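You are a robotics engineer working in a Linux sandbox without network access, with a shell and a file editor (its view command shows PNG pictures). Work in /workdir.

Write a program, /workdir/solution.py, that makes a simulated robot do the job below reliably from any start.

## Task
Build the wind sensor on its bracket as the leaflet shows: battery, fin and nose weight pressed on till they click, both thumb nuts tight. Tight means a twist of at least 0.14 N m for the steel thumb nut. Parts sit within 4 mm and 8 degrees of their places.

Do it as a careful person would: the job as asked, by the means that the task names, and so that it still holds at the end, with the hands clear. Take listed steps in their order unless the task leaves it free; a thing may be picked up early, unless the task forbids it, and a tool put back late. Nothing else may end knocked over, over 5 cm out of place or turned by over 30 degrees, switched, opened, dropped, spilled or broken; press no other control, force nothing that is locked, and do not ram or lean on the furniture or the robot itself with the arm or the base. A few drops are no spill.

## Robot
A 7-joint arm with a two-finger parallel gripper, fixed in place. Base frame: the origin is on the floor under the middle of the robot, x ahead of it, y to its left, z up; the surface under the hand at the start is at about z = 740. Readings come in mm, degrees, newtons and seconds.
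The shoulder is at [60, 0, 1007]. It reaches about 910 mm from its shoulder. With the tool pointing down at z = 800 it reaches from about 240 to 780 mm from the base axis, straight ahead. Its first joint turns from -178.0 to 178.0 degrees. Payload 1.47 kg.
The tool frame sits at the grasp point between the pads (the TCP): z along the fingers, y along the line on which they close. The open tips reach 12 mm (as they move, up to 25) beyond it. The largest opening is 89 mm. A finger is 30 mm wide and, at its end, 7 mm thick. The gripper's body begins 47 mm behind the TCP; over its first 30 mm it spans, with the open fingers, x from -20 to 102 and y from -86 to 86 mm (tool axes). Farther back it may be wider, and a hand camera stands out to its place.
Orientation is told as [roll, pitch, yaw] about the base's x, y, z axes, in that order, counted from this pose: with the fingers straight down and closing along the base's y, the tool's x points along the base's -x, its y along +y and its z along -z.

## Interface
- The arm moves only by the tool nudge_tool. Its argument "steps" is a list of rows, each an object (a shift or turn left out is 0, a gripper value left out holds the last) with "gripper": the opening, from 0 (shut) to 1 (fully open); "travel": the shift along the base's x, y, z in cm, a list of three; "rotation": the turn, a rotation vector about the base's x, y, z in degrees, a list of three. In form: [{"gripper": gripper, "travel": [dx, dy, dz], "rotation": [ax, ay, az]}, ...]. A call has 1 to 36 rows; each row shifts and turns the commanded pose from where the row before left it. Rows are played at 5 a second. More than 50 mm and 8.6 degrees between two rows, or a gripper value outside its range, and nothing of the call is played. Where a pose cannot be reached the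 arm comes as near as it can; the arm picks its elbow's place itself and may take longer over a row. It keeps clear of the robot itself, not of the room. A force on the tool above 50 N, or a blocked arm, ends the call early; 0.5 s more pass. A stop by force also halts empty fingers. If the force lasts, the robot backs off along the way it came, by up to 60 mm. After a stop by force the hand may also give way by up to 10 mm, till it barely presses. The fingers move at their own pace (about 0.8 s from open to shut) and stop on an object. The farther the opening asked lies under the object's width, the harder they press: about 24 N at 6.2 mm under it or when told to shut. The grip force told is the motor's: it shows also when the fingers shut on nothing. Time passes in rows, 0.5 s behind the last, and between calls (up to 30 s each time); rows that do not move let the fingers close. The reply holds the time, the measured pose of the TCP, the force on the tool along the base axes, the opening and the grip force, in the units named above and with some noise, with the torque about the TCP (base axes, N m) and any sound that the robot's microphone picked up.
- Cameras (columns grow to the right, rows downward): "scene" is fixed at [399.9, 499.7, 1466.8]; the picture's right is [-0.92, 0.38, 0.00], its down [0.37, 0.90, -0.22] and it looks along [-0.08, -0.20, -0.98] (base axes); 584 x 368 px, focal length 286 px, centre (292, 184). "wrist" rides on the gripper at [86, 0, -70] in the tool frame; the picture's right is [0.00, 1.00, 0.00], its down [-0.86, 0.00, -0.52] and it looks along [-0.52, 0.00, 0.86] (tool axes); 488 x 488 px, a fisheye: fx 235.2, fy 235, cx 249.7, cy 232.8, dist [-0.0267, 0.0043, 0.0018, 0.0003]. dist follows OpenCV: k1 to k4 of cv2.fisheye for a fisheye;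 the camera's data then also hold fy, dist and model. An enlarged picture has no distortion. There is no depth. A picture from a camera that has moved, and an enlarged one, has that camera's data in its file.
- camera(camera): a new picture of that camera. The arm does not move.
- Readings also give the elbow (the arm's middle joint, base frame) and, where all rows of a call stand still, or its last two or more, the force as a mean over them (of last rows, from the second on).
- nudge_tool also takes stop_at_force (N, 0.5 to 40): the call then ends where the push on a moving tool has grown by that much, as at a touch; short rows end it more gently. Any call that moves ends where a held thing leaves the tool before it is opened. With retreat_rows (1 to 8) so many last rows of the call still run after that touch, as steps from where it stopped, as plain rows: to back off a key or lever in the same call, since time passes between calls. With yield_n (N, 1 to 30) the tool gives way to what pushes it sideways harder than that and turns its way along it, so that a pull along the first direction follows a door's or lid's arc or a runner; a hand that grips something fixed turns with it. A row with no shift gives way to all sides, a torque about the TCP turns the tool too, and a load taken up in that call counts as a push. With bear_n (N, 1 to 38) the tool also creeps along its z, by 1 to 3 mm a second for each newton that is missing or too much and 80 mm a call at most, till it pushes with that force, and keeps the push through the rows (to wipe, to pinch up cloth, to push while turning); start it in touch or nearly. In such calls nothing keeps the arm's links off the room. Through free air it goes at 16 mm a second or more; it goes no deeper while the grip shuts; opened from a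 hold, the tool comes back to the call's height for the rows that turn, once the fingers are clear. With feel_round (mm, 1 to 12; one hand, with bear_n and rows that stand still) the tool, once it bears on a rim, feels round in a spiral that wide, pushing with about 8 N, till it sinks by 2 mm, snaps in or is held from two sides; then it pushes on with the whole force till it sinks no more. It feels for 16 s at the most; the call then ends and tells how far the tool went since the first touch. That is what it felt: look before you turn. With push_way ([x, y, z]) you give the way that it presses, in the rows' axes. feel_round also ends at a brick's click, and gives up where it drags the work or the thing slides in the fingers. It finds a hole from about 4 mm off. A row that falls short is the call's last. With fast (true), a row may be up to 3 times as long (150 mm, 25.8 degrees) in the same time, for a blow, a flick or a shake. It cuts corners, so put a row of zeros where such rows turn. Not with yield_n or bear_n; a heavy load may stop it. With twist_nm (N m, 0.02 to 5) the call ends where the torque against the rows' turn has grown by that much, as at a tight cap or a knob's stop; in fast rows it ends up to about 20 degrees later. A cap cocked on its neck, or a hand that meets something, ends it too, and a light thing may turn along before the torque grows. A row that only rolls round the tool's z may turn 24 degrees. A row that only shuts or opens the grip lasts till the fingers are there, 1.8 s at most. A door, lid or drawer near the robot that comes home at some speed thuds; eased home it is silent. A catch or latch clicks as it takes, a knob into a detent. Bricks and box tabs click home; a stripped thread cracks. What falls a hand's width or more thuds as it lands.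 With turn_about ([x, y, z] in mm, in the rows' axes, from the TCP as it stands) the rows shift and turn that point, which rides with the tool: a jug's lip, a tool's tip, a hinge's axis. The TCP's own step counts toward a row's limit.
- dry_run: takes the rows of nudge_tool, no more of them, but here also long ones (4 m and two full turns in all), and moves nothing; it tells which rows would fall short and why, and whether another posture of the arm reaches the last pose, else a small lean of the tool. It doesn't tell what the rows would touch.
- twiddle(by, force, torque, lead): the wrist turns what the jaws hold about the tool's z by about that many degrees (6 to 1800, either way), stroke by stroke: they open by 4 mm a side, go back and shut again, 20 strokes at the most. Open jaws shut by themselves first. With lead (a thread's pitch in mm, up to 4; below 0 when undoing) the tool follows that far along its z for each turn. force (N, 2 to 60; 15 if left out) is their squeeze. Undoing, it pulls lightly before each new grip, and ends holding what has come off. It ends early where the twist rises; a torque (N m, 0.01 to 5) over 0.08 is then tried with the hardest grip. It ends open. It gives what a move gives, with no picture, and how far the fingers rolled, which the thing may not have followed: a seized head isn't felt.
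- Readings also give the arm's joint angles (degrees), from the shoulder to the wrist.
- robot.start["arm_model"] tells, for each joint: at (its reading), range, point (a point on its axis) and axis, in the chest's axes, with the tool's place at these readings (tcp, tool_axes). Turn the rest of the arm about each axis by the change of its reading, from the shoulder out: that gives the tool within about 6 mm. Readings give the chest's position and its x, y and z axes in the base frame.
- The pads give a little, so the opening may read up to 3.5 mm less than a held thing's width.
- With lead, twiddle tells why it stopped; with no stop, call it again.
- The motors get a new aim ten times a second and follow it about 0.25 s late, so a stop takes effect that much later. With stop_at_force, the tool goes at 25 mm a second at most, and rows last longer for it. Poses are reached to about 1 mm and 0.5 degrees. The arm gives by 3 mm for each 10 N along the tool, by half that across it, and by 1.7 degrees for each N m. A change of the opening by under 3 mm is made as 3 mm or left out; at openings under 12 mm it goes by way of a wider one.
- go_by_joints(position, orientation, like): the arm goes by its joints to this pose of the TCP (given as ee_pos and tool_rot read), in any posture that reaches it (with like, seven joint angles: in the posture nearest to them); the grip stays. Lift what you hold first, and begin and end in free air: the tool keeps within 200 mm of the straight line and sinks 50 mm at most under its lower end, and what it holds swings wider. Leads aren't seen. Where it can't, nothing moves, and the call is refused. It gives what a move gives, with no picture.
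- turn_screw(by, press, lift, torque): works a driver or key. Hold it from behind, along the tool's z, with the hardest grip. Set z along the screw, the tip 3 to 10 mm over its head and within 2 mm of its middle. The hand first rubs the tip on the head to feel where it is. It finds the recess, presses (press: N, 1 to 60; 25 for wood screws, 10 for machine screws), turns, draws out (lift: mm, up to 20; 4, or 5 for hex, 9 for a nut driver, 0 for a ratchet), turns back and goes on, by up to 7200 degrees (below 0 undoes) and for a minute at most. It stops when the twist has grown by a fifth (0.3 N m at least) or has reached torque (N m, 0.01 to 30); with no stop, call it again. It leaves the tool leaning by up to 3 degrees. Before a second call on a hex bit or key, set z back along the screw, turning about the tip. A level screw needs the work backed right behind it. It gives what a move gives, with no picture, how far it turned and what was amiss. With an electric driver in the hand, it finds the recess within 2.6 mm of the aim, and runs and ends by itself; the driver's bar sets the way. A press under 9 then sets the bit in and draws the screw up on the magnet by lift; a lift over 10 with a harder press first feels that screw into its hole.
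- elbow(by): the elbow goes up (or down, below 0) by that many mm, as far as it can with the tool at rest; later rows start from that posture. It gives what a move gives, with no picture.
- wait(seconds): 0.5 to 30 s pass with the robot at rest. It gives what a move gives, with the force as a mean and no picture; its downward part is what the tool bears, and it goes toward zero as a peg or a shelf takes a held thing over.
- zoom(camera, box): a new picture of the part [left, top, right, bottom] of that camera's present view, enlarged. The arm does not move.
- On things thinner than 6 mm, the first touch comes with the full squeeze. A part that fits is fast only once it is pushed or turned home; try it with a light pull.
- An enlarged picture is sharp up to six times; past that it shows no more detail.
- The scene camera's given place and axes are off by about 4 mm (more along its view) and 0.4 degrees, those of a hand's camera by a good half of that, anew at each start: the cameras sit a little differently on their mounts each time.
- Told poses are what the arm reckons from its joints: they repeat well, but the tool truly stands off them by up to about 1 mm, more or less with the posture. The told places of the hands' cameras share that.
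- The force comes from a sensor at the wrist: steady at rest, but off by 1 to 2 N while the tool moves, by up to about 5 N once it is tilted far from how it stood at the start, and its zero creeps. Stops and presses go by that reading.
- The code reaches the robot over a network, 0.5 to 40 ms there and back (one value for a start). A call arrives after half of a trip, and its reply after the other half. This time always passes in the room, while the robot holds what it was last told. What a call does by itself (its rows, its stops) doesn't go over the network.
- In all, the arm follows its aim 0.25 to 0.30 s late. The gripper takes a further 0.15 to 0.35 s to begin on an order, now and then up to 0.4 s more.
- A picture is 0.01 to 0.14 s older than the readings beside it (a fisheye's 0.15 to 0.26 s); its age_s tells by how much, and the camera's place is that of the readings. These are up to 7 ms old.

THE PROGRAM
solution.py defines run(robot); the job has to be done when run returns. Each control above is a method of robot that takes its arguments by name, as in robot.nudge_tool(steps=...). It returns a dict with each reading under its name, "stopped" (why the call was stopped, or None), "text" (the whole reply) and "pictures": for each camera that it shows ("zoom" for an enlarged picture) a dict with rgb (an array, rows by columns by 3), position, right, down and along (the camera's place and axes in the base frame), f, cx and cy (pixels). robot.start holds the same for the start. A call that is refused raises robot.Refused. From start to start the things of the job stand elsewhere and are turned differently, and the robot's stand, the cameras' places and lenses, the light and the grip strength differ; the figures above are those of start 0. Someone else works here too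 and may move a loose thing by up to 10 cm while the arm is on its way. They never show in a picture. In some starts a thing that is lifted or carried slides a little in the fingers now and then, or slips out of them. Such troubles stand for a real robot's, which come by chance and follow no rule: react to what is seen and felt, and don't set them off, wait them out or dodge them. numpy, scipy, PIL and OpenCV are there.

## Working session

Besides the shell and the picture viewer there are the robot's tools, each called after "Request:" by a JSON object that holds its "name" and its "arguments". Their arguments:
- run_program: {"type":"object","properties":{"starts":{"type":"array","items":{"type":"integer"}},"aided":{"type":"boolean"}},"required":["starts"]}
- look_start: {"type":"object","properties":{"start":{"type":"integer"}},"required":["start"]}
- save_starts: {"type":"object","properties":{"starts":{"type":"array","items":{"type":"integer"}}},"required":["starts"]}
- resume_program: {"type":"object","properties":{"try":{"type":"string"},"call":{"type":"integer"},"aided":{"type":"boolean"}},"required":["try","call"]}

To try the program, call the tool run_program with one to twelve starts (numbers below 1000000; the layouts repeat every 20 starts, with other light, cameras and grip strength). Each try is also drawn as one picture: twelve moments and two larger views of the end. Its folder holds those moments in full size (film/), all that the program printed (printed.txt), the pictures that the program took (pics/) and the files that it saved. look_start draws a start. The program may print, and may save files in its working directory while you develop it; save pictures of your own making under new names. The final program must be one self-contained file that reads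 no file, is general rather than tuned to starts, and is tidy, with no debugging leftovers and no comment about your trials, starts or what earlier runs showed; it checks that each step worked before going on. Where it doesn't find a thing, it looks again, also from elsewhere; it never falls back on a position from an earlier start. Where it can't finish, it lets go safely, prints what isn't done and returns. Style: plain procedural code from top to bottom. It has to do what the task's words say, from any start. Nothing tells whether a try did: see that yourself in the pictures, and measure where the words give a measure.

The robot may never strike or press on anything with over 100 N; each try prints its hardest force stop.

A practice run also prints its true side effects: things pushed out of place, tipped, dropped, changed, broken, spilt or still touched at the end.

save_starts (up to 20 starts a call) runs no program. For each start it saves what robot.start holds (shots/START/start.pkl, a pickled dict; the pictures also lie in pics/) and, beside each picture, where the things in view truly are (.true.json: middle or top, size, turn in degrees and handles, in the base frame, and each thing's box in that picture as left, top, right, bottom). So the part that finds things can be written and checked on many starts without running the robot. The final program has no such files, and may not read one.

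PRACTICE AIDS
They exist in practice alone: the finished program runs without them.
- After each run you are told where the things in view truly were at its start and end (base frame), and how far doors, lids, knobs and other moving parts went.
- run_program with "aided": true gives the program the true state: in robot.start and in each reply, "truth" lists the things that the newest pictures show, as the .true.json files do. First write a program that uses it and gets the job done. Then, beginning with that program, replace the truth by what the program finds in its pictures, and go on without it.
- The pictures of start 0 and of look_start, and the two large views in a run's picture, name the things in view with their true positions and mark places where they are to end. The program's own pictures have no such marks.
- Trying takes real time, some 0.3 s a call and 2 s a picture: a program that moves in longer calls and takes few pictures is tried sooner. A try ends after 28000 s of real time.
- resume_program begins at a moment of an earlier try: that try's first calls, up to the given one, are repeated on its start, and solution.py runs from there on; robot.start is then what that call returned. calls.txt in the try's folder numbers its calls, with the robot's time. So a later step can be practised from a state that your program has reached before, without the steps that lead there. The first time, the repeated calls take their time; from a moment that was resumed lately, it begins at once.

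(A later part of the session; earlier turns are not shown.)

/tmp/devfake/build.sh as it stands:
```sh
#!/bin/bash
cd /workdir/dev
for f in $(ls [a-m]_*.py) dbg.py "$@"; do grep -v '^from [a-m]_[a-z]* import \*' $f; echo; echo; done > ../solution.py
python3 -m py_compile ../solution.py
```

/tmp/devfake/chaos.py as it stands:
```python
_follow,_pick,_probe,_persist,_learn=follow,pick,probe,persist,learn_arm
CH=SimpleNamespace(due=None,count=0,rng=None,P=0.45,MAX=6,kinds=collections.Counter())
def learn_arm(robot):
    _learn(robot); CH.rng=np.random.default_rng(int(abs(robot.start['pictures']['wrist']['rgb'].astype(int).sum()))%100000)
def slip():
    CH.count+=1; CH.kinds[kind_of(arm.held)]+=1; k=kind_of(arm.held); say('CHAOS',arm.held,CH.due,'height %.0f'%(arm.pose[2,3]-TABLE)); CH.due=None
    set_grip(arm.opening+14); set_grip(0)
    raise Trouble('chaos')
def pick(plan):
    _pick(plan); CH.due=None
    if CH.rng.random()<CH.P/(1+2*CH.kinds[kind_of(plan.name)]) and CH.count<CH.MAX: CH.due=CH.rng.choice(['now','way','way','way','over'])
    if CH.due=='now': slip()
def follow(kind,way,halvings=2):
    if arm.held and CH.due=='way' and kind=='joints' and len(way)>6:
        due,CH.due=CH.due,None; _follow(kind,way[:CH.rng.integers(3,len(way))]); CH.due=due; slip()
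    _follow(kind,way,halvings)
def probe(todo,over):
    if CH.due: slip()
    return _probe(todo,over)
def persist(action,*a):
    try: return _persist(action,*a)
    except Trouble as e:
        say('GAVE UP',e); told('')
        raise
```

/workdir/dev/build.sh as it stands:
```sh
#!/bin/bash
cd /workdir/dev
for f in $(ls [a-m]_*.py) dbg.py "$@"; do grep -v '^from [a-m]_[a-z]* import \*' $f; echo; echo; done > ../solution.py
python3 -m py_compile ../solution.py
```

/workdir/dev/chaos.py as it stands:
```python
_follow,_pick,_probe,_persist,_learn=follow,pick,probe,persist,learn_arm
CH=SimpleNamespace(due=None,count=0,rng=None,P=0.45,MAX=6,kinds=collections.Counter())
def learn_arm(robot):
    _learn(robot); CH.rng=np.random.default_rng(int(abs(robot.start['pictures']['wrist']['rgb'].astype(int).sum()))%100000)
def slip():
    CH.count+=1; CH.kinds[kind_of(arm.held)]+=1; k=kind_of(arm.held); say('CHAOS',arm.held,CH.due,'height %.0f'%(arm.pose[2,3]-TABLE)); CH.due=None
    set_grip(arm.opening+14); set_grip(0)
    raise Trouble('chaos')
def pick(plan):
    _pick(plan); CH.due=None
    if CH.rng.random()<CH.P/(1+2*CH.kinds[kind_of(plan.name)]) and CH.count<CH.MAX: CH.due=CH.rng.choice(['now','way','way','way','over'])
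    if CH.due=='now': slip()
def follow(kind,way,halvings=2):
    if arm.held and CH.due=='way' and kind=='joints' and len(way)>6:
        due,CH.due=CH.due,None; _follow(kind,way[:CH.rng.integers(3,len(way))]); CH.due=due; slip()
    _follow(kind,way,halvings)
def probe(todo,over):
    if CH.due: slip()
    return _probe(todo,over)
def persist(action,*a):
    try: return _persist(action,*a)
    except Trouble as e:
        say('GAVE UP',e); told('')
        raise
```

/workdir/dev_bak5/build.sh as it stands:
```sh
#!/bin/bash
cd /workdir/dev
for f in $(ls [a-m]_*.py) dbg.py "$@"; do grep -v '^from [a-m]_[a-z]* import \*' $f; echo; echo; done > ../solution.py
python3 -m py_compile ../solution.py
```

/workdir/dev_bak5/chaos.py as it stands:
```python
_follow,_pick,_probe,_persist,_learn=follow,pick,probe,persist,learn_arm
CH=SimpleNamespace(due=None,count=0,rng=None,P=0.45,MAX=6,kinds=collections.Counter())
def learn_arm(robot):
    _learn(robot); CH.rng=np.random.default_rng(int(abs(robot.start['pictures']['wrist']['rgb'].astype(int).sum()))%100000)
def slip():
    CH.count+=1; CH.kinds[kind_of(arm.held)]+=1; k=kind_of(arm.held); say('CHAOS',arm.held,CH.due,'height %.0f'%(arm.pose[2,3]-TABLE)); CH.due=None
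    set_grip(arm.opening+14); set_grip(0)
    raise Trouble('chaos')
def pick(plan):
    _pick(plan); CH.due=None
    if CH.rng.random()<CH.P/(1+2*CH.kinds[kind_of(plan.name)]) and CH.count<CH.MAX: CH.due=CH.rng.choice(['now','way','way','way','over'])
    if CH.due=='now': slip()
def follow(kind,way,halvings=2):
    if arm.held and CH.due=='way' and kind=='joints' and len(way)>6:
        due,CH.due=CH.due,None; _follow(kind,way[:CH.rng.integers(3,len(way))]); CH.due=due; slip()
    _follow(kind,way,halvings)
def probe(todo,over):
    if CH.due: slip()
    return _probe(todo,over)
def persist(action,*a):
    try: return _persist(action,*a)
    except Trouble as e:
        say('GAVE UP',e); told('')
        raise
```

```bash
cd /workdir/dev; cat g_plan.py
```

```text
from f_find import *
# ---------------------------------------------------------------- grips

def grip_at(tool, width, cost, askew=0.0, about=np.eye(4)):
    """A grip; one that comes at the part askew, about an upright line, turns it square as it shuts."""
    return SimpleNamespace(tool=about @ turn(z=askew) @ inverse(about) @ tool, shut=tool, width=width, askew=askew,
                           opening=width + 13 + 0.8 * abs(askew), cost=cost + abs(askew) / 2)


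def pinch(point, yaw, lean, width, cost=0.0, aside=None, askew=0.0):
    """A grip from above on the upright line through a point, with the pads reaching down to that point.

    The fingers close along yaw + 90 and lean about that line; their middle may be set aside.
    """
    aside = np.clip(lean / 3, -9, 9) if aside is None else aside
    lift = (15 - aside * np.sign(lean)) * abs(np.sin(np.radians(lean)))
    tool = shift(*point) @ shift(z=lift) @ turn(z=yaw) @ POINTING_DOWN @ turn(y=lean) @ shift(aside, 0, -tip_of(width))
    return grip_at(tool, width, cost + abs(lean) / 5, askew, shift(*point))


def bite(grip, top):
    """How much of a part's upright middle line, up to this height, lies well between the pads."""
    points = apply(inverse(grip.shut), np.arange(0, top, 0.5)[:, None] * UP)
    return 0.5 * ((abs(points[:, 0]) < 13) & (points[:, 2] < tip_of(grip.width) - 0.5)).sum()


def across(frame, width, depth, cost, askew=0.0):
    """A grip that closes along a frame's y and comes along its z, till the tips are depth beyond its origin."""
    return grip_at(frame @ shift(z=depth - tip_of(width)), width, cost, askew, shift(*frame[:3, 3]))


def rim_grip(spin, lean, flip, depth=5.0):
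    """A grip across a cup's rim, spun away from the line of its peg, and leaning away from the side of its mouth."""
    frame = shift(*BOWL.centre) @ turn(y=spin) @ turn(x=-90) @ turn(y=lean) @ turn(z=flip)
    return across(frame, 40, depth, abs(spin) / 10 + abs(wrap(lean, 180)) / 15 + (5 - depth) / 2)


def edge_grip(height, lean, flip, askew=0.0, depth=7.0):
    """A grip on the fin from edge to edge, where they run side by side."""
    frame = shift(0.43 * height, 0, height) @ turn(y=23) @ turn(x=lean) @ POINTING_DOWN @ turn(z=90 + flip)
    return across(frame, 33, depth + abs(askew) / 4, 8 + abs(lean) / 20 + (7 - depth) / 2, askew)


def fallen_grips(kind):
    """Grips from all round, for a part that may lie anyhow."""
    product, circle_of = itertools.product, lambda step: range(-180, 180, step)
    if kind == "cup":
        return [rim_grip(spin, lean, flip, depth) for spin, lean, flip, depth
                in product(range(-60, 61, 12), [*circle_of(12), 177.7, -177.7], (0, 180), (5, 0, -1, -2)) if depth > 0 or abs(lean) > 150]
    if kind == "fin":
        return ([edge_grip(*way) for way in product((28, 34), circle_of(10), (0, 180), [0], (7, 1.3))]
                + [across(shift(x, 0, z) @ turn(y=lean) @ turn(z=flip), 4, depth, 7 - depth / 2) for (x, z), lean, flip, depth
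                   in product([(4, 16), (12, 34), (18, 54), (15, 12), (21, 27)], circle_of(8), (0, 180), (10, 4))])
    lines = {"battery": [(upright((0, 0, 16), yaw), 22 + yaw % 180 / 6.4) for yaw in circle_of(90)],
             "vane": [(shift(x, 0, 6) @ turn(x=side), 11.8) for x in (30, 50) for side in circle_of(90)]}.get(kind)
    if lines is None:
        z, width = {"bearing": (11, 22), "hub": (6.6, 56), "nut": (9.5, 27.8), "nose": (8, 20)}[kind]
        lines = [(upright((0, 0, z), yaw), width) for yaw in circle_of(15)]
    return [across(frame @ turn(y=lean), width, depth, (7 - depth) / 2)
            for (frame, width), lean, depth in product(lines, circle_of(9), (7, 3, 0, -3))]


def standing_grips(kind, fine):
    product = itertools.product
    yaws, leans = (range(0, 360, 6), range(-60, 61, 5)) if fine else (range(0, 360, 15), range(-40, 41, 8))
    if kind == "cup":
        angles = range(-60, 61, 6) if fine else range(-45, 46, 15)
        return [rim_grip(*way) for way in product(angles, angles, (0, 180))]
    if kind == "fin":
        skews = (0, -5, 5, -10, 10, -15, 15) if fine else (0,)
        return ([pinch((x, 0, z), yaw, lean, 4, (z - 16) / 5, askew=askew) for (x, z), yaw, lean, askew
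                 in product([(4, 16), (9, 26), (14, 38), (16, 50)], (0, 180), range(-84, 85, 6), skews)]
                + [edge_grip(*way) for way in product((30, 36), range(-90, 91, 6), (0, 180), skews)])
    if kind == "battery":
        return [pinch((0, 0, 15), yaw, lean, 22 + yaw % 180 / 6.4, yaw % 180 / 90) for yaw, lean in product(range(0, 360, 90), leans)]
    heights, top, width = {"bearing": ((13, 7, 2), 21, 22), "hub": ((15.5, 19), 28, 18), "vane": ((13.5, 18), 28, 20),
                           "nut": ((4.5, 1, 9), 15.5, 27.8), "nose": ((4, 1, 8), 15.5, 20)}[kind]
    grips = [pinch((0, 0, heights[0]), yaw, lean, width) for yaw, lean in product(yaws, leans)]
    if fine:
        grips += [pinch((0, 0, z), yaw, lean, width, 2 + heights.index(z) + 0.6 * max(0, abs(aside) - 9), aside) for z, yaw, lean, aside
                  in [*product(heights, range(0, 360, 10), range(-50, 51, 10), (-9, 0, 9)),
                      *product(heights, range(0, 360, 6), range(-15, 16, 5), (-11, 11))]]
    grips = [grip for grip in grips if bite(grip, top) >= 3]
    if kind == "vane":
        grips += [pinch((x, 0, 2), yaw, lean, 11.8, x / 15) for x, yaw, lean in product((28, 60), (0, 180), leans)]
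    return grips


@functools.cache
def grips_for(kind, use):
    """The grips for a kind of part, cheapest first: to fit it, square ones to make it fast,
    plain ones, fine ones for tight places, or those for a fallen one."""
    if use == "fallen":
        grips = fallen_grips(kind)
    elif use == "square" and kind == "fin":
        grips = [pinch((2, 0, 14), yaw, lean, 4) for yaw in (0, 180) for lean in range(-40, 41, 4)]
    elif use in ("fit", "square") and kind == "nut":
        grips = [pinch((0, 0, 4.5), yaw, lean, 27.8, 0.6 * abs(lean), 0) for yaw in range(0, 360, 15) for lean in range(-8, 9, 2)]
    else:
        grips = standing_grips(kind, use == "fine" or (use == "fit" and kind == "fin"))
    return sorted(grips, key=lambda grip: grip.cost)


# ---------------------------------------------------------------- planning

tried = collections.Counter()


def way_is_clear(way, opening, points):
    return bool(way) and all(clearance(*stop, opening, points) > 1 for stop in way[1::2] + way[-1:])


def stance(T, opening, points, lift=0.0):
    """How awkward it is for the arm to work at this pose, and its joint angles there. Infinite where it can't.

    The hand has to be able to draw back along its fingers, and to rise by lift.
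    """
    best = np.inf, None
    for joints in postures(T) if hand_height(T, opening) > 0.3 else []:
        gap = clearance(T, joints, opening, points)
        cost = twistedness(joints) + max(0, 8 - gap) / 1.5 + 1.5 * max(0, 3.5 - gap)
        if gap > 1 and cost < best[0]:
            back, up = straight_way(T, joints, T @ shift(z=-40)), straight_way(T, joints, shift(z=lift) @ T)
            if up and way_is_clear(back, opening, points):
                cost += max(0, 48 - min(joints[3], back[-1][1][3] + 5, up[-1][1][3] + 5)) / 5
                best = min(best, (cost, joints), key=lambda pair: pair[0])
    return best


def gap_after(name, v, points):
    """The room between a part and the points once it is shifted by v."""
    item = world[name]
    return -depth_in(item.model.solids, apply(inverse(shift(*v) @ item.pose), points)).max(initial=-25)


def level_shifts(name, lengths, points):
    """The level shifts of these lengths that a part is free to make."""
    tightest = min(gap_after(name, 0 * UP, points), 1) - 1
    for length in lengths:
        for v in (apply(turn(z=angle), [length, 0, 0]) for angle in range(0, 360 if length else 1, 30)):
            if all(gap_after(name, v * share + 2 * UP, points) > tightest for share in np.linspace(0, 1, length // 7 + 1)):
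                yield v


def ways_out(name, points):
    """The shortest level shifts after which a part, which may lie under something, can be lifted."""
    item = world[name]
    points = points[norm(points - item.pose[:3, 3]) < norm(item.model.skin).max() + 160]
    now = gap_after(name, 0 * UP, points)
    can_rise = lambda v: all(gap_after(name, v + z * UP, points) > min(now + z / 15 - 2, 3) for z in range(6, 61, 6))
    return (list(filter(can_rise, level_shifts(name, [0], points)))
            or list(itertools.islice(filter(can_rise, level_shifts(name, (15, 30, 45, 60), points)), 8)))


def way_out(T, joints, width, shifts, points):
    """The first of these shifts that the hand can follow as well, and then rise."""
    for v in shifts:
        aside = shift(*v + 2 * UP) @ T
        if way_is_clear(way_through(T, joints, between(T, aside, 8) + between(aside, shift(z=22) @ aside, 8)), width, points):
            return v
    return None


def best_grip(name, places, use, limit=np.inf, lift=20.0):
    """The cheapest grip with which a part can be taken where it lies and set in one of the places."""
    item, points, plan, known = world[name], obstacles(name), None, {}
    shifts = ways_out(name, obstacles(name, f"{name} stand"))
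    for grip in grips_for(kind_of(name), use) if shifts and places else []:
        T = item.pose @ grip.tool
        if grip.cost >= limit - 0.3:
            break
        if (hand_height(T, grip.width) < 0.4 or all(hand_height(place @ grip.shut, grip.width) < 0.4 for place in places)
                or len(places) == 1 and not postures(places[0] @ grip.shut)):
            continue
        cost, joints = stance(T, grip.opening, points)
        cost += grip.cost + 2 * tried[name, id(grip)]
        if cost < limit - 0.3:
            cost += 6 * (1 - in_sight(body_of(name), T @ shift(z=-40), name))
        out = way_out(T, joints, grip.width, shifts, points) if cost < limit - 0.3 else None
        for place in places if out is not None else []:
            key = np.round(place @ grip.shut, 2).tobytes()
            known[key] = known.get(key) or stance(place @ grip.shut, grip.width + 10, points, lift)
            if cost + known[key][0] < limit - 0.1:
                limit = cost + known[key][0]
                plan = SimpleNamespace(cost=limit, name=name, grip=grip, place=place, out=out)
    return plan


def spun(T, symmetry):
    """All the poses in which a thing looks as it does at T."""
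    return [T @ turn(z=angle) for angle in range(0, 360, symmetry or 30)]


def remoteness(spots, points, room):
    """How ill spots on the table suit as places for a part: they should be well within reach, with room from the points."""
    return (abs(norm((spots - arm.shoulder)[:, :2]) - 500) / 60 + (room - cdist(spots[:, :2], points[:, :2]).min(1)).clip(min=0) / 6
            + (abs(np.array([azimuth(spot) for spot in spots])) - 95).clip(min=0))


def best_drag(name):
    """The pose in which the shut fingers can bear on a part, and the shift that draws it to the best place; None where there is none."""
    item, points, best = world[name], obstacles(name), (np.inf, None)
    body = apply(item.pose, item.model.skin)
    middle, bearing = body.mean(0), azimuth(body.mean(0))
    shifts = np.array([v for v in level_shifts(name, (40, 80, 120), points) if cdist([middle + v], table.spots).min() < 40]).reshape(-1, 3)
    costs = 3 * remoteness(middle + shifts, points[::5], 40) if len(shifts) else []
    for nearer, lean, yaw in itertools.product((0, 12, 24), range(0, 71, 7), (180, 0)):
        spot = body[np.argmax(body[:, 2] - norm(body - apply(upright(middle, bearing), [-nearer, 0, 0])))]
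        T = tool_pose(spot, bearing + yaw, lean, bearing)
        T = T @ shift(15 * np.sign(T[2, 0]) * (lean > 0), 0, -tip_of(0))
        cost, joints = stance(T, 0, points, 20)
        for i in np.argsort(costs):
            if cost + nearer / 6 + costs[i] < best[0] and way_is_clear(straight_way(T, joints, shift(*shifts[i]) @ T), 0, points):
                best = cost + nearer / 6 + costs[i], (T, shifts[i])
    return best[1]


def spare_places(name, rest, rise):
    """Poses just over the bare table, well within reach and away from the sensor, from which a part comes to rest."""
    item, spots = world[name], np.array(table.spots)
    if name == "fin" and rest == 0:
        return [T @ shift(z=12) @ FIN.rests[0] for T in spun(world["fin stand"].pose, 180)] if "fin stand" in world else []
    points = np.vstack([obstacles(name)[::5], apply(world["bracket"].pose, SENSOR.skin)])
    costs = remoteness(spots, points, 90) + norm(spots - item.pose[:3, 3]) / 200
    rests = spun(item.model.rests[rest], item.model.symmetry if rest else 360)
    rise -= min(5, lowest(item.model, rests[0]))
    foot, chosen, places = apply(rests[0], item.model.skin[::7]) * [1, 1, 0], [], []
    for spot in spots[np.argsort(costs)[:600]]:
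        if len(chosen) < 3 and all(norm(spot - other) > 80 for other in chosen):
            poses = [upright(spot, yaw) @ shift(*-foot.mean(0)) for yaw in range(0, 360, 30)]
            poses = [shift(z=rise) @ T @ R for T in poses if cdist(apply(T, foot), spots).min(1).max() < 30
                     and cdist(apply(T, foot)[:, :2], points[:, :2]).min() > 30 for R in rests]
            chosen, places = chosen + [spot] * bool(poses), places + poses
    return places
```

```bash
cd /workdir/dev; rm -rf ../dev_bak6; cp -r ../dev ../dev_bak6; sed -i 's/P=0.45,MAX=6/P=0.35,MAX=4/' chaos.py; ./build.sh chaos.py
```

```text
(no output)
```

Request:
{"name": "run_program", "arguments": {"starts": [106,136,140,101,102,104,105,108,111,112,113,114], "aided": true}}

```text
start 106: the program ran to its end; ended at 1133 s after 591 calls; force stops 0; side effects: none; picture: runs/045_start106/film.png
truly, at the start (base frame, mm): bearing middle [420.0, 144.0, 751.0], turned 45.0 degrees; bearing middle [816.0, 255.0, 751.0], turned 48.0 degrees; rotor hub middle [657.0, 303.0, 754.0], turned -90.0 degrees; wind cup middle [394.0, 256.0, 748.0], turned 107.0 degrees; wind cup middle [453.0, 337.0, 748.0], turned 131.0 degrees; wind cup middle [508.0, 384.0, 748.0], turned 92.0 degrees; vane arm middle [624.0, -270.0, 754.0], turned -1.0 degrees; tail fin middle [632.0, -113.0, 787.0], turned -80.0 degrees; nose weight middle [497.0, 44.0, 751.0], turned 172.0 degrees; sensor battery middle [570.0, 278.0, 756.0], turned 177.0 degrees; steel thumb nut middle [757.0, 198.0, 748.0], turned 6.0 degrees; steel thumb nut middle [786.0, 26.0, 748.0], turned -133.0 degrees; fin stand middle [631.0, -107.0, 748.0], turned -80.0 degrees
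truly, at the end (base frame, mm): bearing middle [620.0, 50.0, 831.0], turned 17.0 degrees; rotor hub middle [620.0, 291.0, 822.0], turned -90.0 degrees; wind cup middle [650.0, 249.0, 827.0], turned -60.0 degrees; wind cup middle [641.0, 338.0, 826.0], turned 60.0 degrees; wind cup middle [568.0, 285.0, 826.0], turned -180.0 degrees; vane arm middle [619.0, 18.0, 856.0], turned -91.0 degrees; tail fin middle [618.0, -65.0, 888.0], turned -92.0 degrees; nose weight middle [621.0, 103.0, 865.0], turned -152.0 degrees; sensor battery middle [620.0, 170.0, 798.0], turned -91.0 degrees; steel thumb nut middle [620.0, 290.0, 845.0], turned 6.0 degrees; steel thumb nut middle [620.0, 50.0, 879.0], turned -158.0 degrees; fin stand middle [630.0, -107.0, 748.0], turned -80.0 degrees
fit_part: chaos
The wind sensor is built.

start 136: the program ran to its end; ended at 2692 s after 1633 calls; force stops 0; side effects: wind nut on the floor; picture: runs/045_start136/film.png
truly, at the start (base frame, mm): bearing middle [157.0, 352.0, 751.0], turned 57.0 degrees; bearing middle [41.0, 474.0, 751.0], turned -90.0 degrees; rotor hub middle [462.0, 182.0, 754.0], turned -161.0 degrees; wind cup middle [330.0, 492.0, 748.0], turned 85.0 degrees; wind cup middle [207.0, 455.0, 748.0], turned -103.0 degrees; wind cup middle [415.0, 595.0, 748.0], turned 16.0 degrees; vane arm middle [595.0, 25.0, 754.0], turned -43.0 degrees; tail fin middle [616.0, 179.0, 787.0], turned -71.0 degrees; nose weight middle [574.0, 370.0, 751.0], turned -104.0 degrees; sensor battery middle [449.0, 447.0, 756.0], turned 51.0 degrees; steel thumb nut middle [404.0, 321.0, 748.0], turned -85.0 degrees; steel thumb nut middle [266.0, 401.0, 748.0], turned -142.0 degrees; fin stand middle [615.0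, 184.0, 748.0], turned -71.0 degrees
truly, at the end (base frame, mm): bearing middle [545.0, 262.0, 831.0], turned -135.0 degrees; rotor hub middle [375.0, 432.0, 822.0], turned -47.0 degrees; wind cup middle [341.0, 392.0, 827.0], turned -137.0 degrees; wind cup middle [358.0, 481.0, 827.0], turned 103.0 degrees; wind cup middle [426.0, 421.0, 826.0], turned -17.0 degrees; vane arm middle [568.0, 239.0, 855.0], turned -45.0 degrees; tail fin middle [616.0, 179.0, 787.0], turned -71.0 degrees; nose weight middle [574.0, 370.0, 751.0], turned -104.0 degrees; sensor battery middle [460.0, 346.0, 798.0], turned 135.0 degrees; steel thumb nut middle [375.0, 431.0, 845.0], turned 114.0 degrees; cup stand middle [218.0, 571.0, 752.0], turned -45.0 degrees
fit_part: chaos
fit_part: chaos
fit_part: chaos
fit_part: stopped on the way (stopped in row 5: the held thing left the tool; the commanded pose is now the measured one)
fit_part: the fingers missed the nut 1
fit_part: chaos
fit_part: stopped on the way (the held thing left the tool; the commanded pose is now the measured one)
fit_part: not to be seen: nut 1
fit_part: not to be seen: nut 1
fit_part: not to be seen: nut 1
fit_part: not to be seen: nut 1
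fit_part: not to be seen: nut 1
fit_part: not to be seen: nut 1
fit_part: not to be seen: nut 1
fit_part: not to be seen: nut 1
Given up: not to be seen: nut 1. Not done: nut, nose, fin.

start 140: the program ran to its end; ended at 2305 s after 1367 calls; force stops 0; side effects: none; picture: runs/045_start140/film.png
truly, at the start (base frame, mm): bearing middle [510.0, 454.0, 751.0], turned 117.0 degrees; bearing middle [226.0, 513.0, 751.0], turned 125.0 degrees; rotor hub middle [455.0, 277.0, 754.0], turned -60.0 degrees; wind cup middle [151.0, 577.0, 748.0], turned 162.0 degrees; wind cup middle [407.0, 495.0, 748.0], turned 66.0 degrees; wind cup middle [621.0, 453.0, 748.0], turned -95.0 degrees; vane arm middle [658.0, 277.0, 754.0], turned -69.0 degrees; tail fin middle [776.0, 158.0, 787.0], turned -53.0 degrees; nose weight middle [857.0, 192.0, 751.0], turned 146.0 degrees; sensor battery middle [540.0, 229.0, 756.0], turned 139.0 degrees; steel thumb nut middle [287.0, 284.0, 748.0], turned -112.0 degrees; steel thumb nut middle [340.0, 366.0, 748.0], turned 37.0 degrees
truly, at the end (base frame, mm): bearing middle [615.0, 262.0, 831.0], turned 68.0 degrees; rotor hub middle [446.0, 432.0, 822.0], turned -164.0 degrees; wind cup middle [426.0, 480.0, 826.0], turned 106.0 degrees; wind cup middle [497.0, 424.0, 827.0], turned -14.0 degrees; wind cup middle [414.0, 391.0, 827.0], turned -134.0 degrees; vane arm middle [639.0, 239.0, 855.0], turned -45.0 degrees; tail fin middle [555.0, 87.0, 742.0], turned 120.0 degrees; nose weight middle [383.0, 513.0, 750.0], turned 107.0 degrees; sensor battery middle [530.0, 347.0, 798.0], turned 135.0 degrees; steel thumb nut middle [445.0, 431.0, 845.0], turned -97.0 degrees; steel thumb nut middle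 [615.0, 262.0, 879.0], turned -132.0 degrees; fin stand middle [774.0, 163.0, 748.0], turned -49.0 degrees
fit_part: chaos
fit_part: chaos
fit_part: chaos
fit_part: the nut 1 had to be dragged, and has to be found anew
fit_part: chaos
fit_part: there is no way to bring the nose to its place
fit_part: the fin is no longer where it was
fit_part: there is no way to bring the nose to its place
fit_part: the fin didn't stay as it was set down
fit_part: there is no way to take the nose
fit_part: there is no way to take the nose
fit_part: there is no way to take the nose
fit_part: there is no way to take the nose
fit_part: there is no way to take the nose
fit_part: there is no way to take the nose
fit_part: there is no way to take the nose
Given up: there is no way to take the nose. Not done: nose, fin.

start 101: the program crashed; ended at 1904 s after 1422 calls; force stops 0; side effects: none; picture: runs/045_start101/film.png
truly, at the start (base frame, mm): bearing middle [291.0, 398.0, 751.0], turned 106.0 degrees; bearing middle [290.0, 253.0, 751.0], turned -74.0 degrees; rotor hub middle [330.0, 70.0, 754.0], turned -73.0 degrees; wind cup middle [593.0, 557.0, 748.0], turned -51.0 degrees; wind cup middle [537.0, 310.0, 748.0], turned -47.0 degrees; wind cup middle [467.0, 486.0, 752.0], turned 170.0 degrees; vane arm middle [661.0, -220.0, 754.0], turned -88.0 degrees; tail fin middle [412.0, -236.0, 787.0], turned -124.0 degrees; nose weight middle [443.0, 39.0, 751.0], turned -14.0 degrees; sensor battery middle [525.0, -26.0, 756.0], turned -177.0 degrees; steel thumb nut middle [293.0, 299.0, 748.0], turned 88.0 degrees; steel thumb nut middle [469.0, -42.0, 748.0], turned 120.0 degrees
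truly, at the end (base frame, mm): bearing middle [484.0, 14.0, 751.0], turned -43.0 degrees; rotor hub middle [330.0, 70.0, 754.0], turned -73.0 degrees; wind cup middle [593.0, 557.0, 748.0], turned -51.0 degrees; wind cup middle [253.0, 491.0, 748.0], turned 60.0 degrees; wind cup middle [467.0, 486.0, 752.0], turned 170.0 degrees; vane arm middle [661.0, -220.0, 754.0], turned -88.0 degrees; tail fin middle [412.0, -236.0, 787.0], turned -124.0 degrees; nose weight middle [554.0, -7.0, 750.0], turned -170.0 degrees; sensor battery middle [470.0, 120.0, 798.0], turned -89.0 degrees; steel thumb nut middle [293.0, 299.0, 748.0], turned 88.0 degrees; steel thumb nut middle [509.0, -285.0, 748.0], turned 178.0 degrees; fin stand middle [415.0, -231.0, 748.0], turned -124.0 degrees; leaflet middle [731.0, 198.0, 873.0], turned -77.0 degrees
there is no way to bring the bearing to its place
fit_part: there is no way to bring the bearing to its place
fit_part: there is no way to bring the bearing to its place
fit_part: chaos
fit_part: stopped on the way (stopped in row 3: the held thing left the tool; the commanded pose is now the measured one)
Traceback (most recent call last):
  File "solution.py", line 2235, in run
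    build()
    ~~~~~^^
  File "solution.py", line 2249, in build
    persist(fit_part, todo)
    ~~~~~~~^^^^^^^^^^^^^^^^
  File "solution.py", line 2330, in persist
    try: return _persist(action,*a)
                ~~~~~~~~^^^^^^^^^^^
  File "solution.py", line 2209, in persist
    return action(*arguments)
  File "solution.py", line 2187, in fit_part
    bring_part(todo)
    ~~~~~~~~~~^^^^^^
  File "solution.py", line 2036, in bring_part
    make_room()
    ~~~~~~~~~^^
  File "solution.py", line 1885, in make_room
    find_parts()
    ~~~~~~~~~~^^
  File "solution.py", line 1755, in find_parts
    find_again(name)
    ~~~~~~~~~~^^^^^^
  File "solution.py", line 1732, in find_again
    if examine(name, spot):
       ~~~~~~~^^^^^^^^^^^^
  File "solution.py", line 1715, in examine
    item.pose = identify(kind_of(name), spot, views) if len(views) > 1 else None
                ~~~~~~~~^^^^^^^^^^^^^^^^^^^^^^^^^^^^
  File "solution.py", line 1363, in identify
    found = next((f for f in sorted(fits, key=lambda f: -f.support) if is_convincing(kind, f, views)), None)
  File "solution.py", line 1363, in <genexpr>
    found = next((f for f in sorted(fits, key=lambda f: -f.support) if is_convincing(kind, f, views)), None)
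                                                                       ~~~~~~~~~~~~~^^^^^^^^^^^^^^^^
  File "solution.py", line 1348, in is_convincing
    tones = [sample(shade_of(view.rgb), project(view, points[seen(view, points, others_than(*ignored))])) for view in views]
             ~~~~~~^^^^^^^^^^^^^^^^^^^^^^^^^^^^^^^^^^^^^^^^^^^^^^^^^^^^^^^^^^^^^^^^^^^^^^^^^^^^^^^^^^^^^^
  File "solution.py", line 342, in sample
    return values.reshape(len(padded), -1)[:len(flat)].reshape(*pixels.shape[:-1], -1)
           ~~~~~~~~~~~~~~~~~~~~~~~~~~~~~~~~~~~~~~~~~~~~~~~~~~~^^^^^^^^^^^^^^^^^^^^^^^^
ValueError: cannot reshape array of size 0 into shape (0,newaxis)

start 102: the program ran to its end; ended at 1552 s after 867 calls; force stops 0; side effects: none; picture: runs/045_start102/film.png
truly, at the start (base frame, mm): bearing middle [467.0, 510.0, 751.0], turned -71.0 degrees; bearing middle [362.0, 336.0, 751.0], turned -144.0 degrees; rotor hub middle [638.0, 372.0, 754.0], turned -62.0 degrees; wind cup middle [428.0, 440.0, 748.0], turned 11.0 degrees; wind cup middle [416.0, 644.0, 748.0], turned -64.0 degrees; wind cup middle [481.0, 252.0, 748.0], turned -131.0 degrees; vane arm middle [551.0, -28.0, 754.0], turned 85.0 degrees; tail fin middle [483.0, -83.0, 787.0], turned -71.0 degrees; nose weight middle [610.0, -52.0, 751.0], turned 68.0 degrees; sensor battery middle [633.0, 52.0, 756.0], turned -43.0 degrees; steel thumb nut middle [558.0, 398.0, 748.0], turned -62.0 degrees; steel thumb nut middle [502.0, 156.0, 748.0], turned -71.0 degrees
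truly, at the end (base frame, mm): bearing middle [570.0, 100.0, 831.0], turned -173.0 degrees; rotor hub middle [570.0, 340.0, 822.0], turned 151.0 degrees; wind cup middle [602.0, 298.0, 826.0], turned -59.0 degrees; wind cup middle [591.0, 388.0, 826.0], turned 61.0 degrees; wind cup middle [519.0, 334.0, 827.0], turned -179.0 degrees; vane arm middle [570.0, 67.0, 856.0], turned -90.0 degrees; tail fin middle [570.0, -16.0, 888.0], turned -91.0 degrees; nose weight middle [570.0, 152.0, 865.0], turned 48.0 degrees; sensor battery middle [570.0, 220.0, 798.0], turned 91.0 degrees; steel thumb nut middle [570.0, 100.0, 879.0], turned -151.0 degrees; steel thumb nut middle [570.0, 340.0, 845.0], turned -131.0 degrees; fin stand middle [481.0, -78.0, 748.0], turned -71.0 degrees; leaflet middle [850.0, 193.0, 873.0], turned -83.0 degrees
fit_part: the bearing 1 is no longer where it was
fit_part: chaos
fit_part: stopped on the way (stopped in row 5: the held thing left the tool; the commanded pose is now the measured one)
fit_part: chaos
fit_part: stopped on the way (stopped in row 3: the held thing left the tool; the commanded pose is now the measured one)
fit_part: chaos
fit_part: chaos
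The wind sensor is built.

start 104: the program ran to its end; ended at 1413 s after 817 calls; force stops 0; side effects: none; picture: runs/045_start104/film.png
truly, at the start (base frame, mm): bearing middle [356.0, -281.0, 751.0], turned 160.0 degrees; bearing middle [438.0, -290.0, 751.0], turned 32.0 degrees; rotor hub middle [646.0, -64.0, 754.0], turned 63.0 degrees; wind cup middle [386.0, 354.0, 748.0], turned 63.0 degrees; wind cup middle [494.0, 17.0, 748.0], turned 41.0 degrees; wind cup middle [363.0, -112.0, 748.0], turned 146.0 degrees; vane arm middle [441.0, -513.0, 754.0], turned -111.0 degrees; tail fin middle [610.0, -458.0, 787.0], turned -77.0 degrees; nose weight middle [544.0, -546.0, 751.0], turned 20.0 degrees; sensor battery middle [604.0, -189.0, 756.0], turned -137.0 degrees; steel thumb nut middle [591.0, -243.0, 748.0], turned 163.0 degrees; steel thumb nut middle [342.0, 154.0, 748.0], turned -76.0 degrees
truly, at the end (base frame, mm): bearing middle [520.0, -299.0, 831.0], turned -149.0 degrees; rotor hub middle [520.0, -60.0, 822.0], turned 28.0 degrees; wind cup middle [468.0, -64.0, 827.0], turned 178.0 degrees; wind cup middle [550.0, -103.0, 827.0], turned -61.0 degrees; wind cup middle [543.0, -13.0, 827.0], turned 58.0 degrees; vane arm middle [519.0, -332.0, 856.0], turned -91.0 degrees; tail fin middle [518.0, -415.0, 888.0], turned -92.0 degrees; nose weight middle [521.0, -247.0, 865.0], turned -36.0 degrees; sensor battery middle [520.0, -180.0, 798.0], turned 90.0 degrees; steel thumb nut middle [520.0, -60.0, 845.0], turned -137.0 degrees; steel thumb nut middle [520.0, -300.0, 879.0], turned -136.0 degrees; fin stand middle [610.0, -453.0, 748.0], turned -78.0 degrees
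fit_part: chaos
fit_part: stopped on the way (the held thing left the tool; the commanded pose is now the measured one)
fit_part: the battery doesn't lie as it seemed to
fit_part: chaos
fit_part: stopped on the way (stopped in row 5: the held thing left the tool; the commanded pose is now the measured one)
fit_part: chaos
The wind sensor is built.

start 105: the program ran to its end; ended at 3076 s after 1574 calls; force stops 0; side effects: wind fin on the floor; picture: runs/045_start105/film.png
truly, at the start (base frame, mm): bearing middle [508.0, 503.0, 751.0], turned 29.0 degrees; bearing middle [578.0, 555.0, 751.0], turned -51.0 degrees; rotor hub middle [224.0, 526.0, 754.0], turned 145.0 degrees; wind cup middle [402.0, 307.0, 748.0], turned 174.0 degrees; wind cup middle [455.0, 656.0, 748.0], turned 111.0 degrees; wind cup middle [451.0, 378.0, 748.0], turned 144.0 degrees; vane arm middle [651.0, 241.0, 754.0], turned 59.0 degrees; tail fin middle [911.0, 210.0, 787.0], turned -42.0 degrees; nose weight middle [559.0, 96.0, 751.0], turned 62.0 degrees; sensor battery middle [655.0, 72.0, 756.0], turned -148.0 degrees; steel thumb nut middle [532.0, 167.0, 748.0], turned 5.0 degrees; steel thumb nut middle [578.0, 276.0, 748.0], turned 48.0 degrees
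truly, at the end (base frame, mm): bearing middle [686.0, 262.0, 831.0], turned -70.0 degrees; rotor hub middle [517.0, 431.0, 822.0], turned -167.0 degrees; wind cup middle [482.0, 392.0, 826.0], turned -137.0 degrees; wind cup middle [568.0, 421.0, 827.0], turned -17.0 degrees; wind cup middle [500.0, 480.0, 827.0], turned 103.0 degrees; vane arm middle [654.0, 255.0, 858.0], turned -168.0 degrees; nose weight middle [737.0, 272.0, 864.0], turned 135.0 degrees; sensor battery middle [601.0, 346.0, 798.0], turned -45.0 degrees; steel thumb nut middle [516.0, 431.0, 845.0], turned 108.0 degrees; steel thumb nut middle [686.0, 262.0, 879.0], turned 3.0 degrees; cup stand middle [359.0, 571.0, 752.0], turned -45.0 degrees
fit_part: the bearing 2 is no longer where it was
fit_part: no free way for the hand
fit_part: chaos
fit_part: chaos
fit_part: stopped on the way (stopped in row 3: the held thing left the tool; the commanded pose is now the measured one)
fit_part: stopped on the way (the held thing left the tool; the commanded pose is now the measured one)
fit_part: chaos
fit_part: the fin had to be dragged, and has to be found anew
fit_part: the fin had to be dragged, and has to be found anew
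fit_part: the fin had to be dragged, and has to be found anew
fit_part: not to be seen: fin
fit_part: the fin had to be dragged, and has to be found anew
fit_part: the fin had to be dragged, and has to be found anew
fit_part: stopped on the way (the held thing left the tool; the commanded pose is now the measured one)
fit_part: the fin had to be dragged, and has to be found anew
fit_part: not to be seen: fin
fit_part: not to be seen: fin
fit_part: not to be seen: fin
Given up: not to be seen: fin. Not done: fin.

start 108: the program ran to its end; ended at 2329 s after 1172 calls; force stops 0; side effects: none; picture: runs/045_start108/film.png
truly, at the start (base frame, mm): bearing middle [348.0, 383.0, 751.0], turned 74.0 degrees; bearing middle [564.0, 140.0, 751.0], turned -10.0 degrees; rotor hub middle [197.0, 554.0, 754.0], turned -64.0 degrees; wind cup middle [291.0, 541.0, 748.0], turned 155.0 degrees; wind cup middle [453.0, 575.0, 752.0], turned 169.0 degrees; wind cup middle [533.0, 529.0, 748.0], turned 54.0 degrees; vane arm middle [703.0, 178.0, 754.0], turned -49.0 degrees; tail fin middle [810.0, 256.0, 787.0], turned -52.0 degrees; nose weight middle [855.0, 93.0, 751.0], turned -98.0 degrees; sensor battery middle [479.0, 386.0, 756.0], turned -82.0 degrees; steel thumb nut middle [339.0, 452.0, 748.0], turned 63.0 degrees; steel thumb nut middle [226.0, 410.0, 748.0], turned 25.0 degrees; cup stand middle [419.0, 561.0, 752.0], turned -39.0 degrees
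truly, at the end (base frame, mm): bearing middle [651.0, 297.0, 831.0], turned -2.0 degrees; rotor hub middle [481.0, 467.0, 822.0], turned -46.0 degrees; wind cup middle [464.0, 517.0, 826.0], turned 104.0 degrees; wind cup middle [532.0, 457.0, 826.0], turned -16.0 degrees; wind cup middle [448.0, 427.0, 827.0], turned -136.0 degrees; vane arm middle [674.0, 274.0, 856.0], turned -45.0 degrees; tail fin middle [734.0, 215.0, 888.0], turned -43.0 degrees; nose weight middle [614.0, 333.0, 865.0], turned 158.0 degrees; sensor battery middle [566.0, 382.0, 798.0], turned -46.0 degrees; steel thumb nut middle [481.0, 467.0, 845.0], turned 109.0 degrees; steel thumb nut middle [651.0, 297.0, 879.0], turned -20.0 degrees
fit_part: the fingers missed the cup 3
fit_part: chaos
fit_part: chaos
fit_part: not to be seen: vane
fit_part: not to be seen: vane
fit_part: chaos
The wind sensor is built.

start 111: the program ran to its end; ended at 1622 s after 899 calls; force stops 0; side effects: none; picture: runs/045_start111/film.png
truly, at the start (base frame, mm): bearing middle [156.0, 615.0, 751.0], turned 45.0 degrees; bearing middle [-180.0, 635.0, 751.0], turned -14.0 degrees; rotor hub middle [-270.0, 353.0, 754.0], turned -46.0 degrees; wind cup middle [67.0, 640.0, 748.0], turned -13.0 degrees; wind cup middle [-27.0, 488.0, 748.0], turned -95.0 degrees; wind cup middle [65.0, 473.0, 749.0], turned 177.0 degrees; vane arm middle [294.0, 426.0, 754.0], turned 85.0 degrees; tail fin middle [442.0, 654.0, 787.0], turned 5.0 degrees; nose weight middle [243.0, 571.0, 751.0], turned 177.0 degrees; sensor battery middle [257.0, 653.0, 756.0], turned 150.0 degrees; steel thumb nut middle [9.0, 393.0, 748.0], turned 37.0 degrees; steel thumb nut middle [190.0, 390.0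, 748.0], turned 132.0 degrees; cup stand middle [-200.0, 508.0, 752.0], turned 0.0 degrees
truly, at the end (base frame, mm): bearing middle [250.0, 520.0, 831.0], turned -20.0 degrees; rotor hub middle [10.0, 520.0, 822.0], turned 118.0 degrees; wind cup middle [-37.0, 544.0, 826.0], turned 148.0 degrees; wind cup middle [14.0, 469.0, 827.0], turned -91.0 degrees; wind cup middle [54.0, 549.0, 826.0], turned 28.0 degrees; vane arm middle [283.0, 520.0, 856.0], turned 0.0 degrees; tail fin middle [366.0, 519.0, 888.0], turned 0.0 degrees; nose weight middle [198.0, 520.0, 865.0], turned -122.0 degrees; sensor battery middle [130.0, 520.0, 798.0], turned 0.0 degrees; steel thumb nut middle [250.0, 520.0, 879.0], turned 162.0 degrees; steel thumb nut middle [10.0, 520.0, 845.0], turned -138.0 degrees; fin stand middle [436.0, 652.0, 748.0], turned 7.0 degrees
fit_part: the cup 3 doesn't lie as it seemed to
fit_part: chaos
fit_part: chaos
fit_part: chaos
fit_part: stopped on the way (the held thing left the tool; the commanded pose is now the measured one)
fit_part: chaos
The wind sensor is built.

start 112: the program ran to its end; ended at 1276 s after 706 calls; force stops 0; side effects: none; picture: runs/045_start112/film.png
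truly, at the start (base frame, mm): bearing middle [537.0, 18.0, 751.0], turned -19.0 degrees; bearing middle [769.0, -137.0, 751.0], turned -159.0 degrees; rotor hub middle [687.0, -187.0, 754.0], turned 28.0 degrees; wind cup middle [688.0, 216.0, 748.0], turned -155.0 degrees; wind cup middle [578.0, 189.0, 748.0], turned -47.0 degrees; wind cup middle [659.0, -57.0, 748.0], turned -15.0 degrees; vane arm middle [700.0, -446.0, 754.0], turned 18.0 degrees; tail fin middle [567.0, -596.0, 787.0], turned -53.0 degrees; nose weight middle [506.0, -345.0, 751.0], turned -26.0 degrees; sensor battery middle [721.0, -264.0, 756.0], turned 51.0 degrees; steel thumb nut middle [554.0, -260.0, 748.0], turned 141.0 degrees; steel thumb nut middle [581.0, -135.0, 748.0], turned -153.0 degrees; cup stand middle [668.0, 55.0, 752.0], turned -101.0 degrees
truly, at the end (base frame, mm): bearing middle [620.0, -350.0, 831.0], turned -160.0 degrees; rotor hub middle [620.0, -110.0, 822.0], turned 148.0 degrees; wind cup middle [650.0, -153.0, 827.0], turned -62.0 degrees; wind cup middle [569.0, -114.0, 827.0], turned 179.0 degrees; wind cup middle [643.0, -62.0, 826.0], turned 58.0 degrees; vane arm middle [620.0, -382.0, 856.0], turned -91.0 degrees; tail fin middle [619.0, -465.0, 888.0], turned -91.0 degrees; nose weight middle [621.0, -297.0, 865.0], turned -23.0 degrees; sensor battery middle [620.0, -230.0, 798.0], turned -90.0 degrees; steel thumb nut middle [620.0, -110.0, 845.0], turned 113.0 degrees; steel thumb nut middle [620.0, -350.0, 879.0], turned -56.0 degrees
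fit_part: chaos
fit_part: chaos
fit_part: chaos
The wind sensor is built.

start 113: the program ran to its end; ended at 1192 s after 662 calls; force stops 0; side effects: none; picture: runs/045_start113/film.png
truly, at the start (base frame, mm): bearing middle [602.0, 0.0, 751.0], turned 96.0 degrees; bearing middle [648.0, 368.0, 751.0], turned 15.0 degrees; rotor hub middle [363.0, 248.0, 754.0], turned 48.0 degrees; wind cup middle [556.0, 170.0, 748.0], turned -44.0 degrees; wind cup middle [351.0, 338.0, 748.0], turned 125.0 degrees; wind cup middle [694.0, 320.0, 748.0], turned -22.0 degrees; vane arm middle [797.0, -103.0, 754.0], turned 1.0 degrees; tail fin middle [916.0, 200.0, 787.0], turned -22.0 degrees; nose weight middle [772.0, 97.0, 751.0], turned -75.0 degrees; sensor battery middle [617.0, 451.0, 756.0], turned -87.0 degrees; steel thumb nut middle [249.0, 410.0, 748.0], turned 142.0 degrees; steel thumb nut middle [609.0, 340.0, 748.0], turned -135.0 degrees
truly, at the end (base frame, mm): bearing middle [721.0, 156.0, 831.0], turned -31.0 degrees; rotor hub middle [552.0, 326.0, 822.0], turned 75.0 degrees; wind cup middle [520.0, 285.0, 827.0], turned -134.0 degrees; wind cup middle [532.0, 374.0, 827.0], turned 106.0 degrees; wind cup middle [604.0, 318.0, 826.0], turned -15.0 degrees; vane arm middle [744.0, 132.0, 856.0], turned -45.0 degrees; tail fin middle [803.0, 73.0, 888.0], turned -46.0 degrees; nose weight middle [684.0, 192.0, 865.0], turned 153.0 degrees; sensor battery middle [636.0, 240.0, 798.0], turned -44.0 degrees; steel thumb nut middle [552.0, 325.0, 845.0], turned -173.0 degrees; steel thumb nut middle [721.0, 156.0, 879.0], turned -60.0 degrees
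fit_part: chaos
fit_part: the cup 1 sits too awkwardly in the hand
The wind sensor is built.

start 114: the program ran to its end; ended at 1635 s after 925 calls; force stops 0; side effects: none; picture: runs/045_start114/film.png
truly, at the start (base frame, mm): bearing middle [272.0, 396.0, 751.0], turned 97.0 degrees; bearing middle [281.0, 474.0, 751.0], turned -172.0 degrees; rotor hub middle [623.0, 529.0, 754.0], turned 64.0 degrees; wind cup middle [384.0, 428.0, 748.0], turned 178.0 degrees; wind cup middle [516.0, 512.0, 748.0], turned -162.0 degrees; vane arm middle [488.0, 227.0, 754.0], turned -47.0 degrees; tail fin middle [883.0, 310.0, 787.0], turned -51.0 degrees; nose weight middle [681.0, 411.0, 751.0], turned 103.0 degrees; sensor battery middle [621.0, 90.0, 756.0], turned -63.0 degrees; steel thumb nut middle [641.0, 171.0, 748.0], turned 0.0 degrees; steel thumb nut middle [267.0, 538.0, 748.0], turned 144.0 degrees
truly, at the end (base frame, mm): bearing middle [651.0, 297.0, 831.0], turned 172.0 degrees; rotor hub middle [481.0, 467.0, 822.0], turned 76.0 degrees; wind cup middle [461.0, 515.0, 826.0], turned 106.0 degrees; wind cup middle [533.0, 460.0, 826.0], turned -14.0 degrees; wind cup middle [450.0, 426.0, 827.0], turned -133.0 degrees; vane arm middle [674.0, 273.0, 856.0], turned -45.0 degrees; tail fin middle [732.0, 214.0, 888.0], turned -44.0 degrees; nose weight middle [614.0, 333.0, 865.0], turned 62.0 degrees; sensor battery middle [566.0, 382.0, 798.0], turned -44.0 degrees; steel thumb nut middle [651.0, 297.0, 879.0], turned 16.0 degrees; steel thumb nut middle [481.0, 467.0, 845.0], turned -170.0 degrees
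fit_part: chaos
fit_part: the cup 2 had to be dragged, and has to be found anew
fit_part: chaos
fit_part: the fingers missed the cup 2
fit_part: chaos
fit_part: chaos
fit_part: the fin doesn't lie as it seemed to
fit_part: the fin doesn't lie as it seemed to
fit_part: the fin doesn't lie as it seemed to
The wind sensor is built.
```

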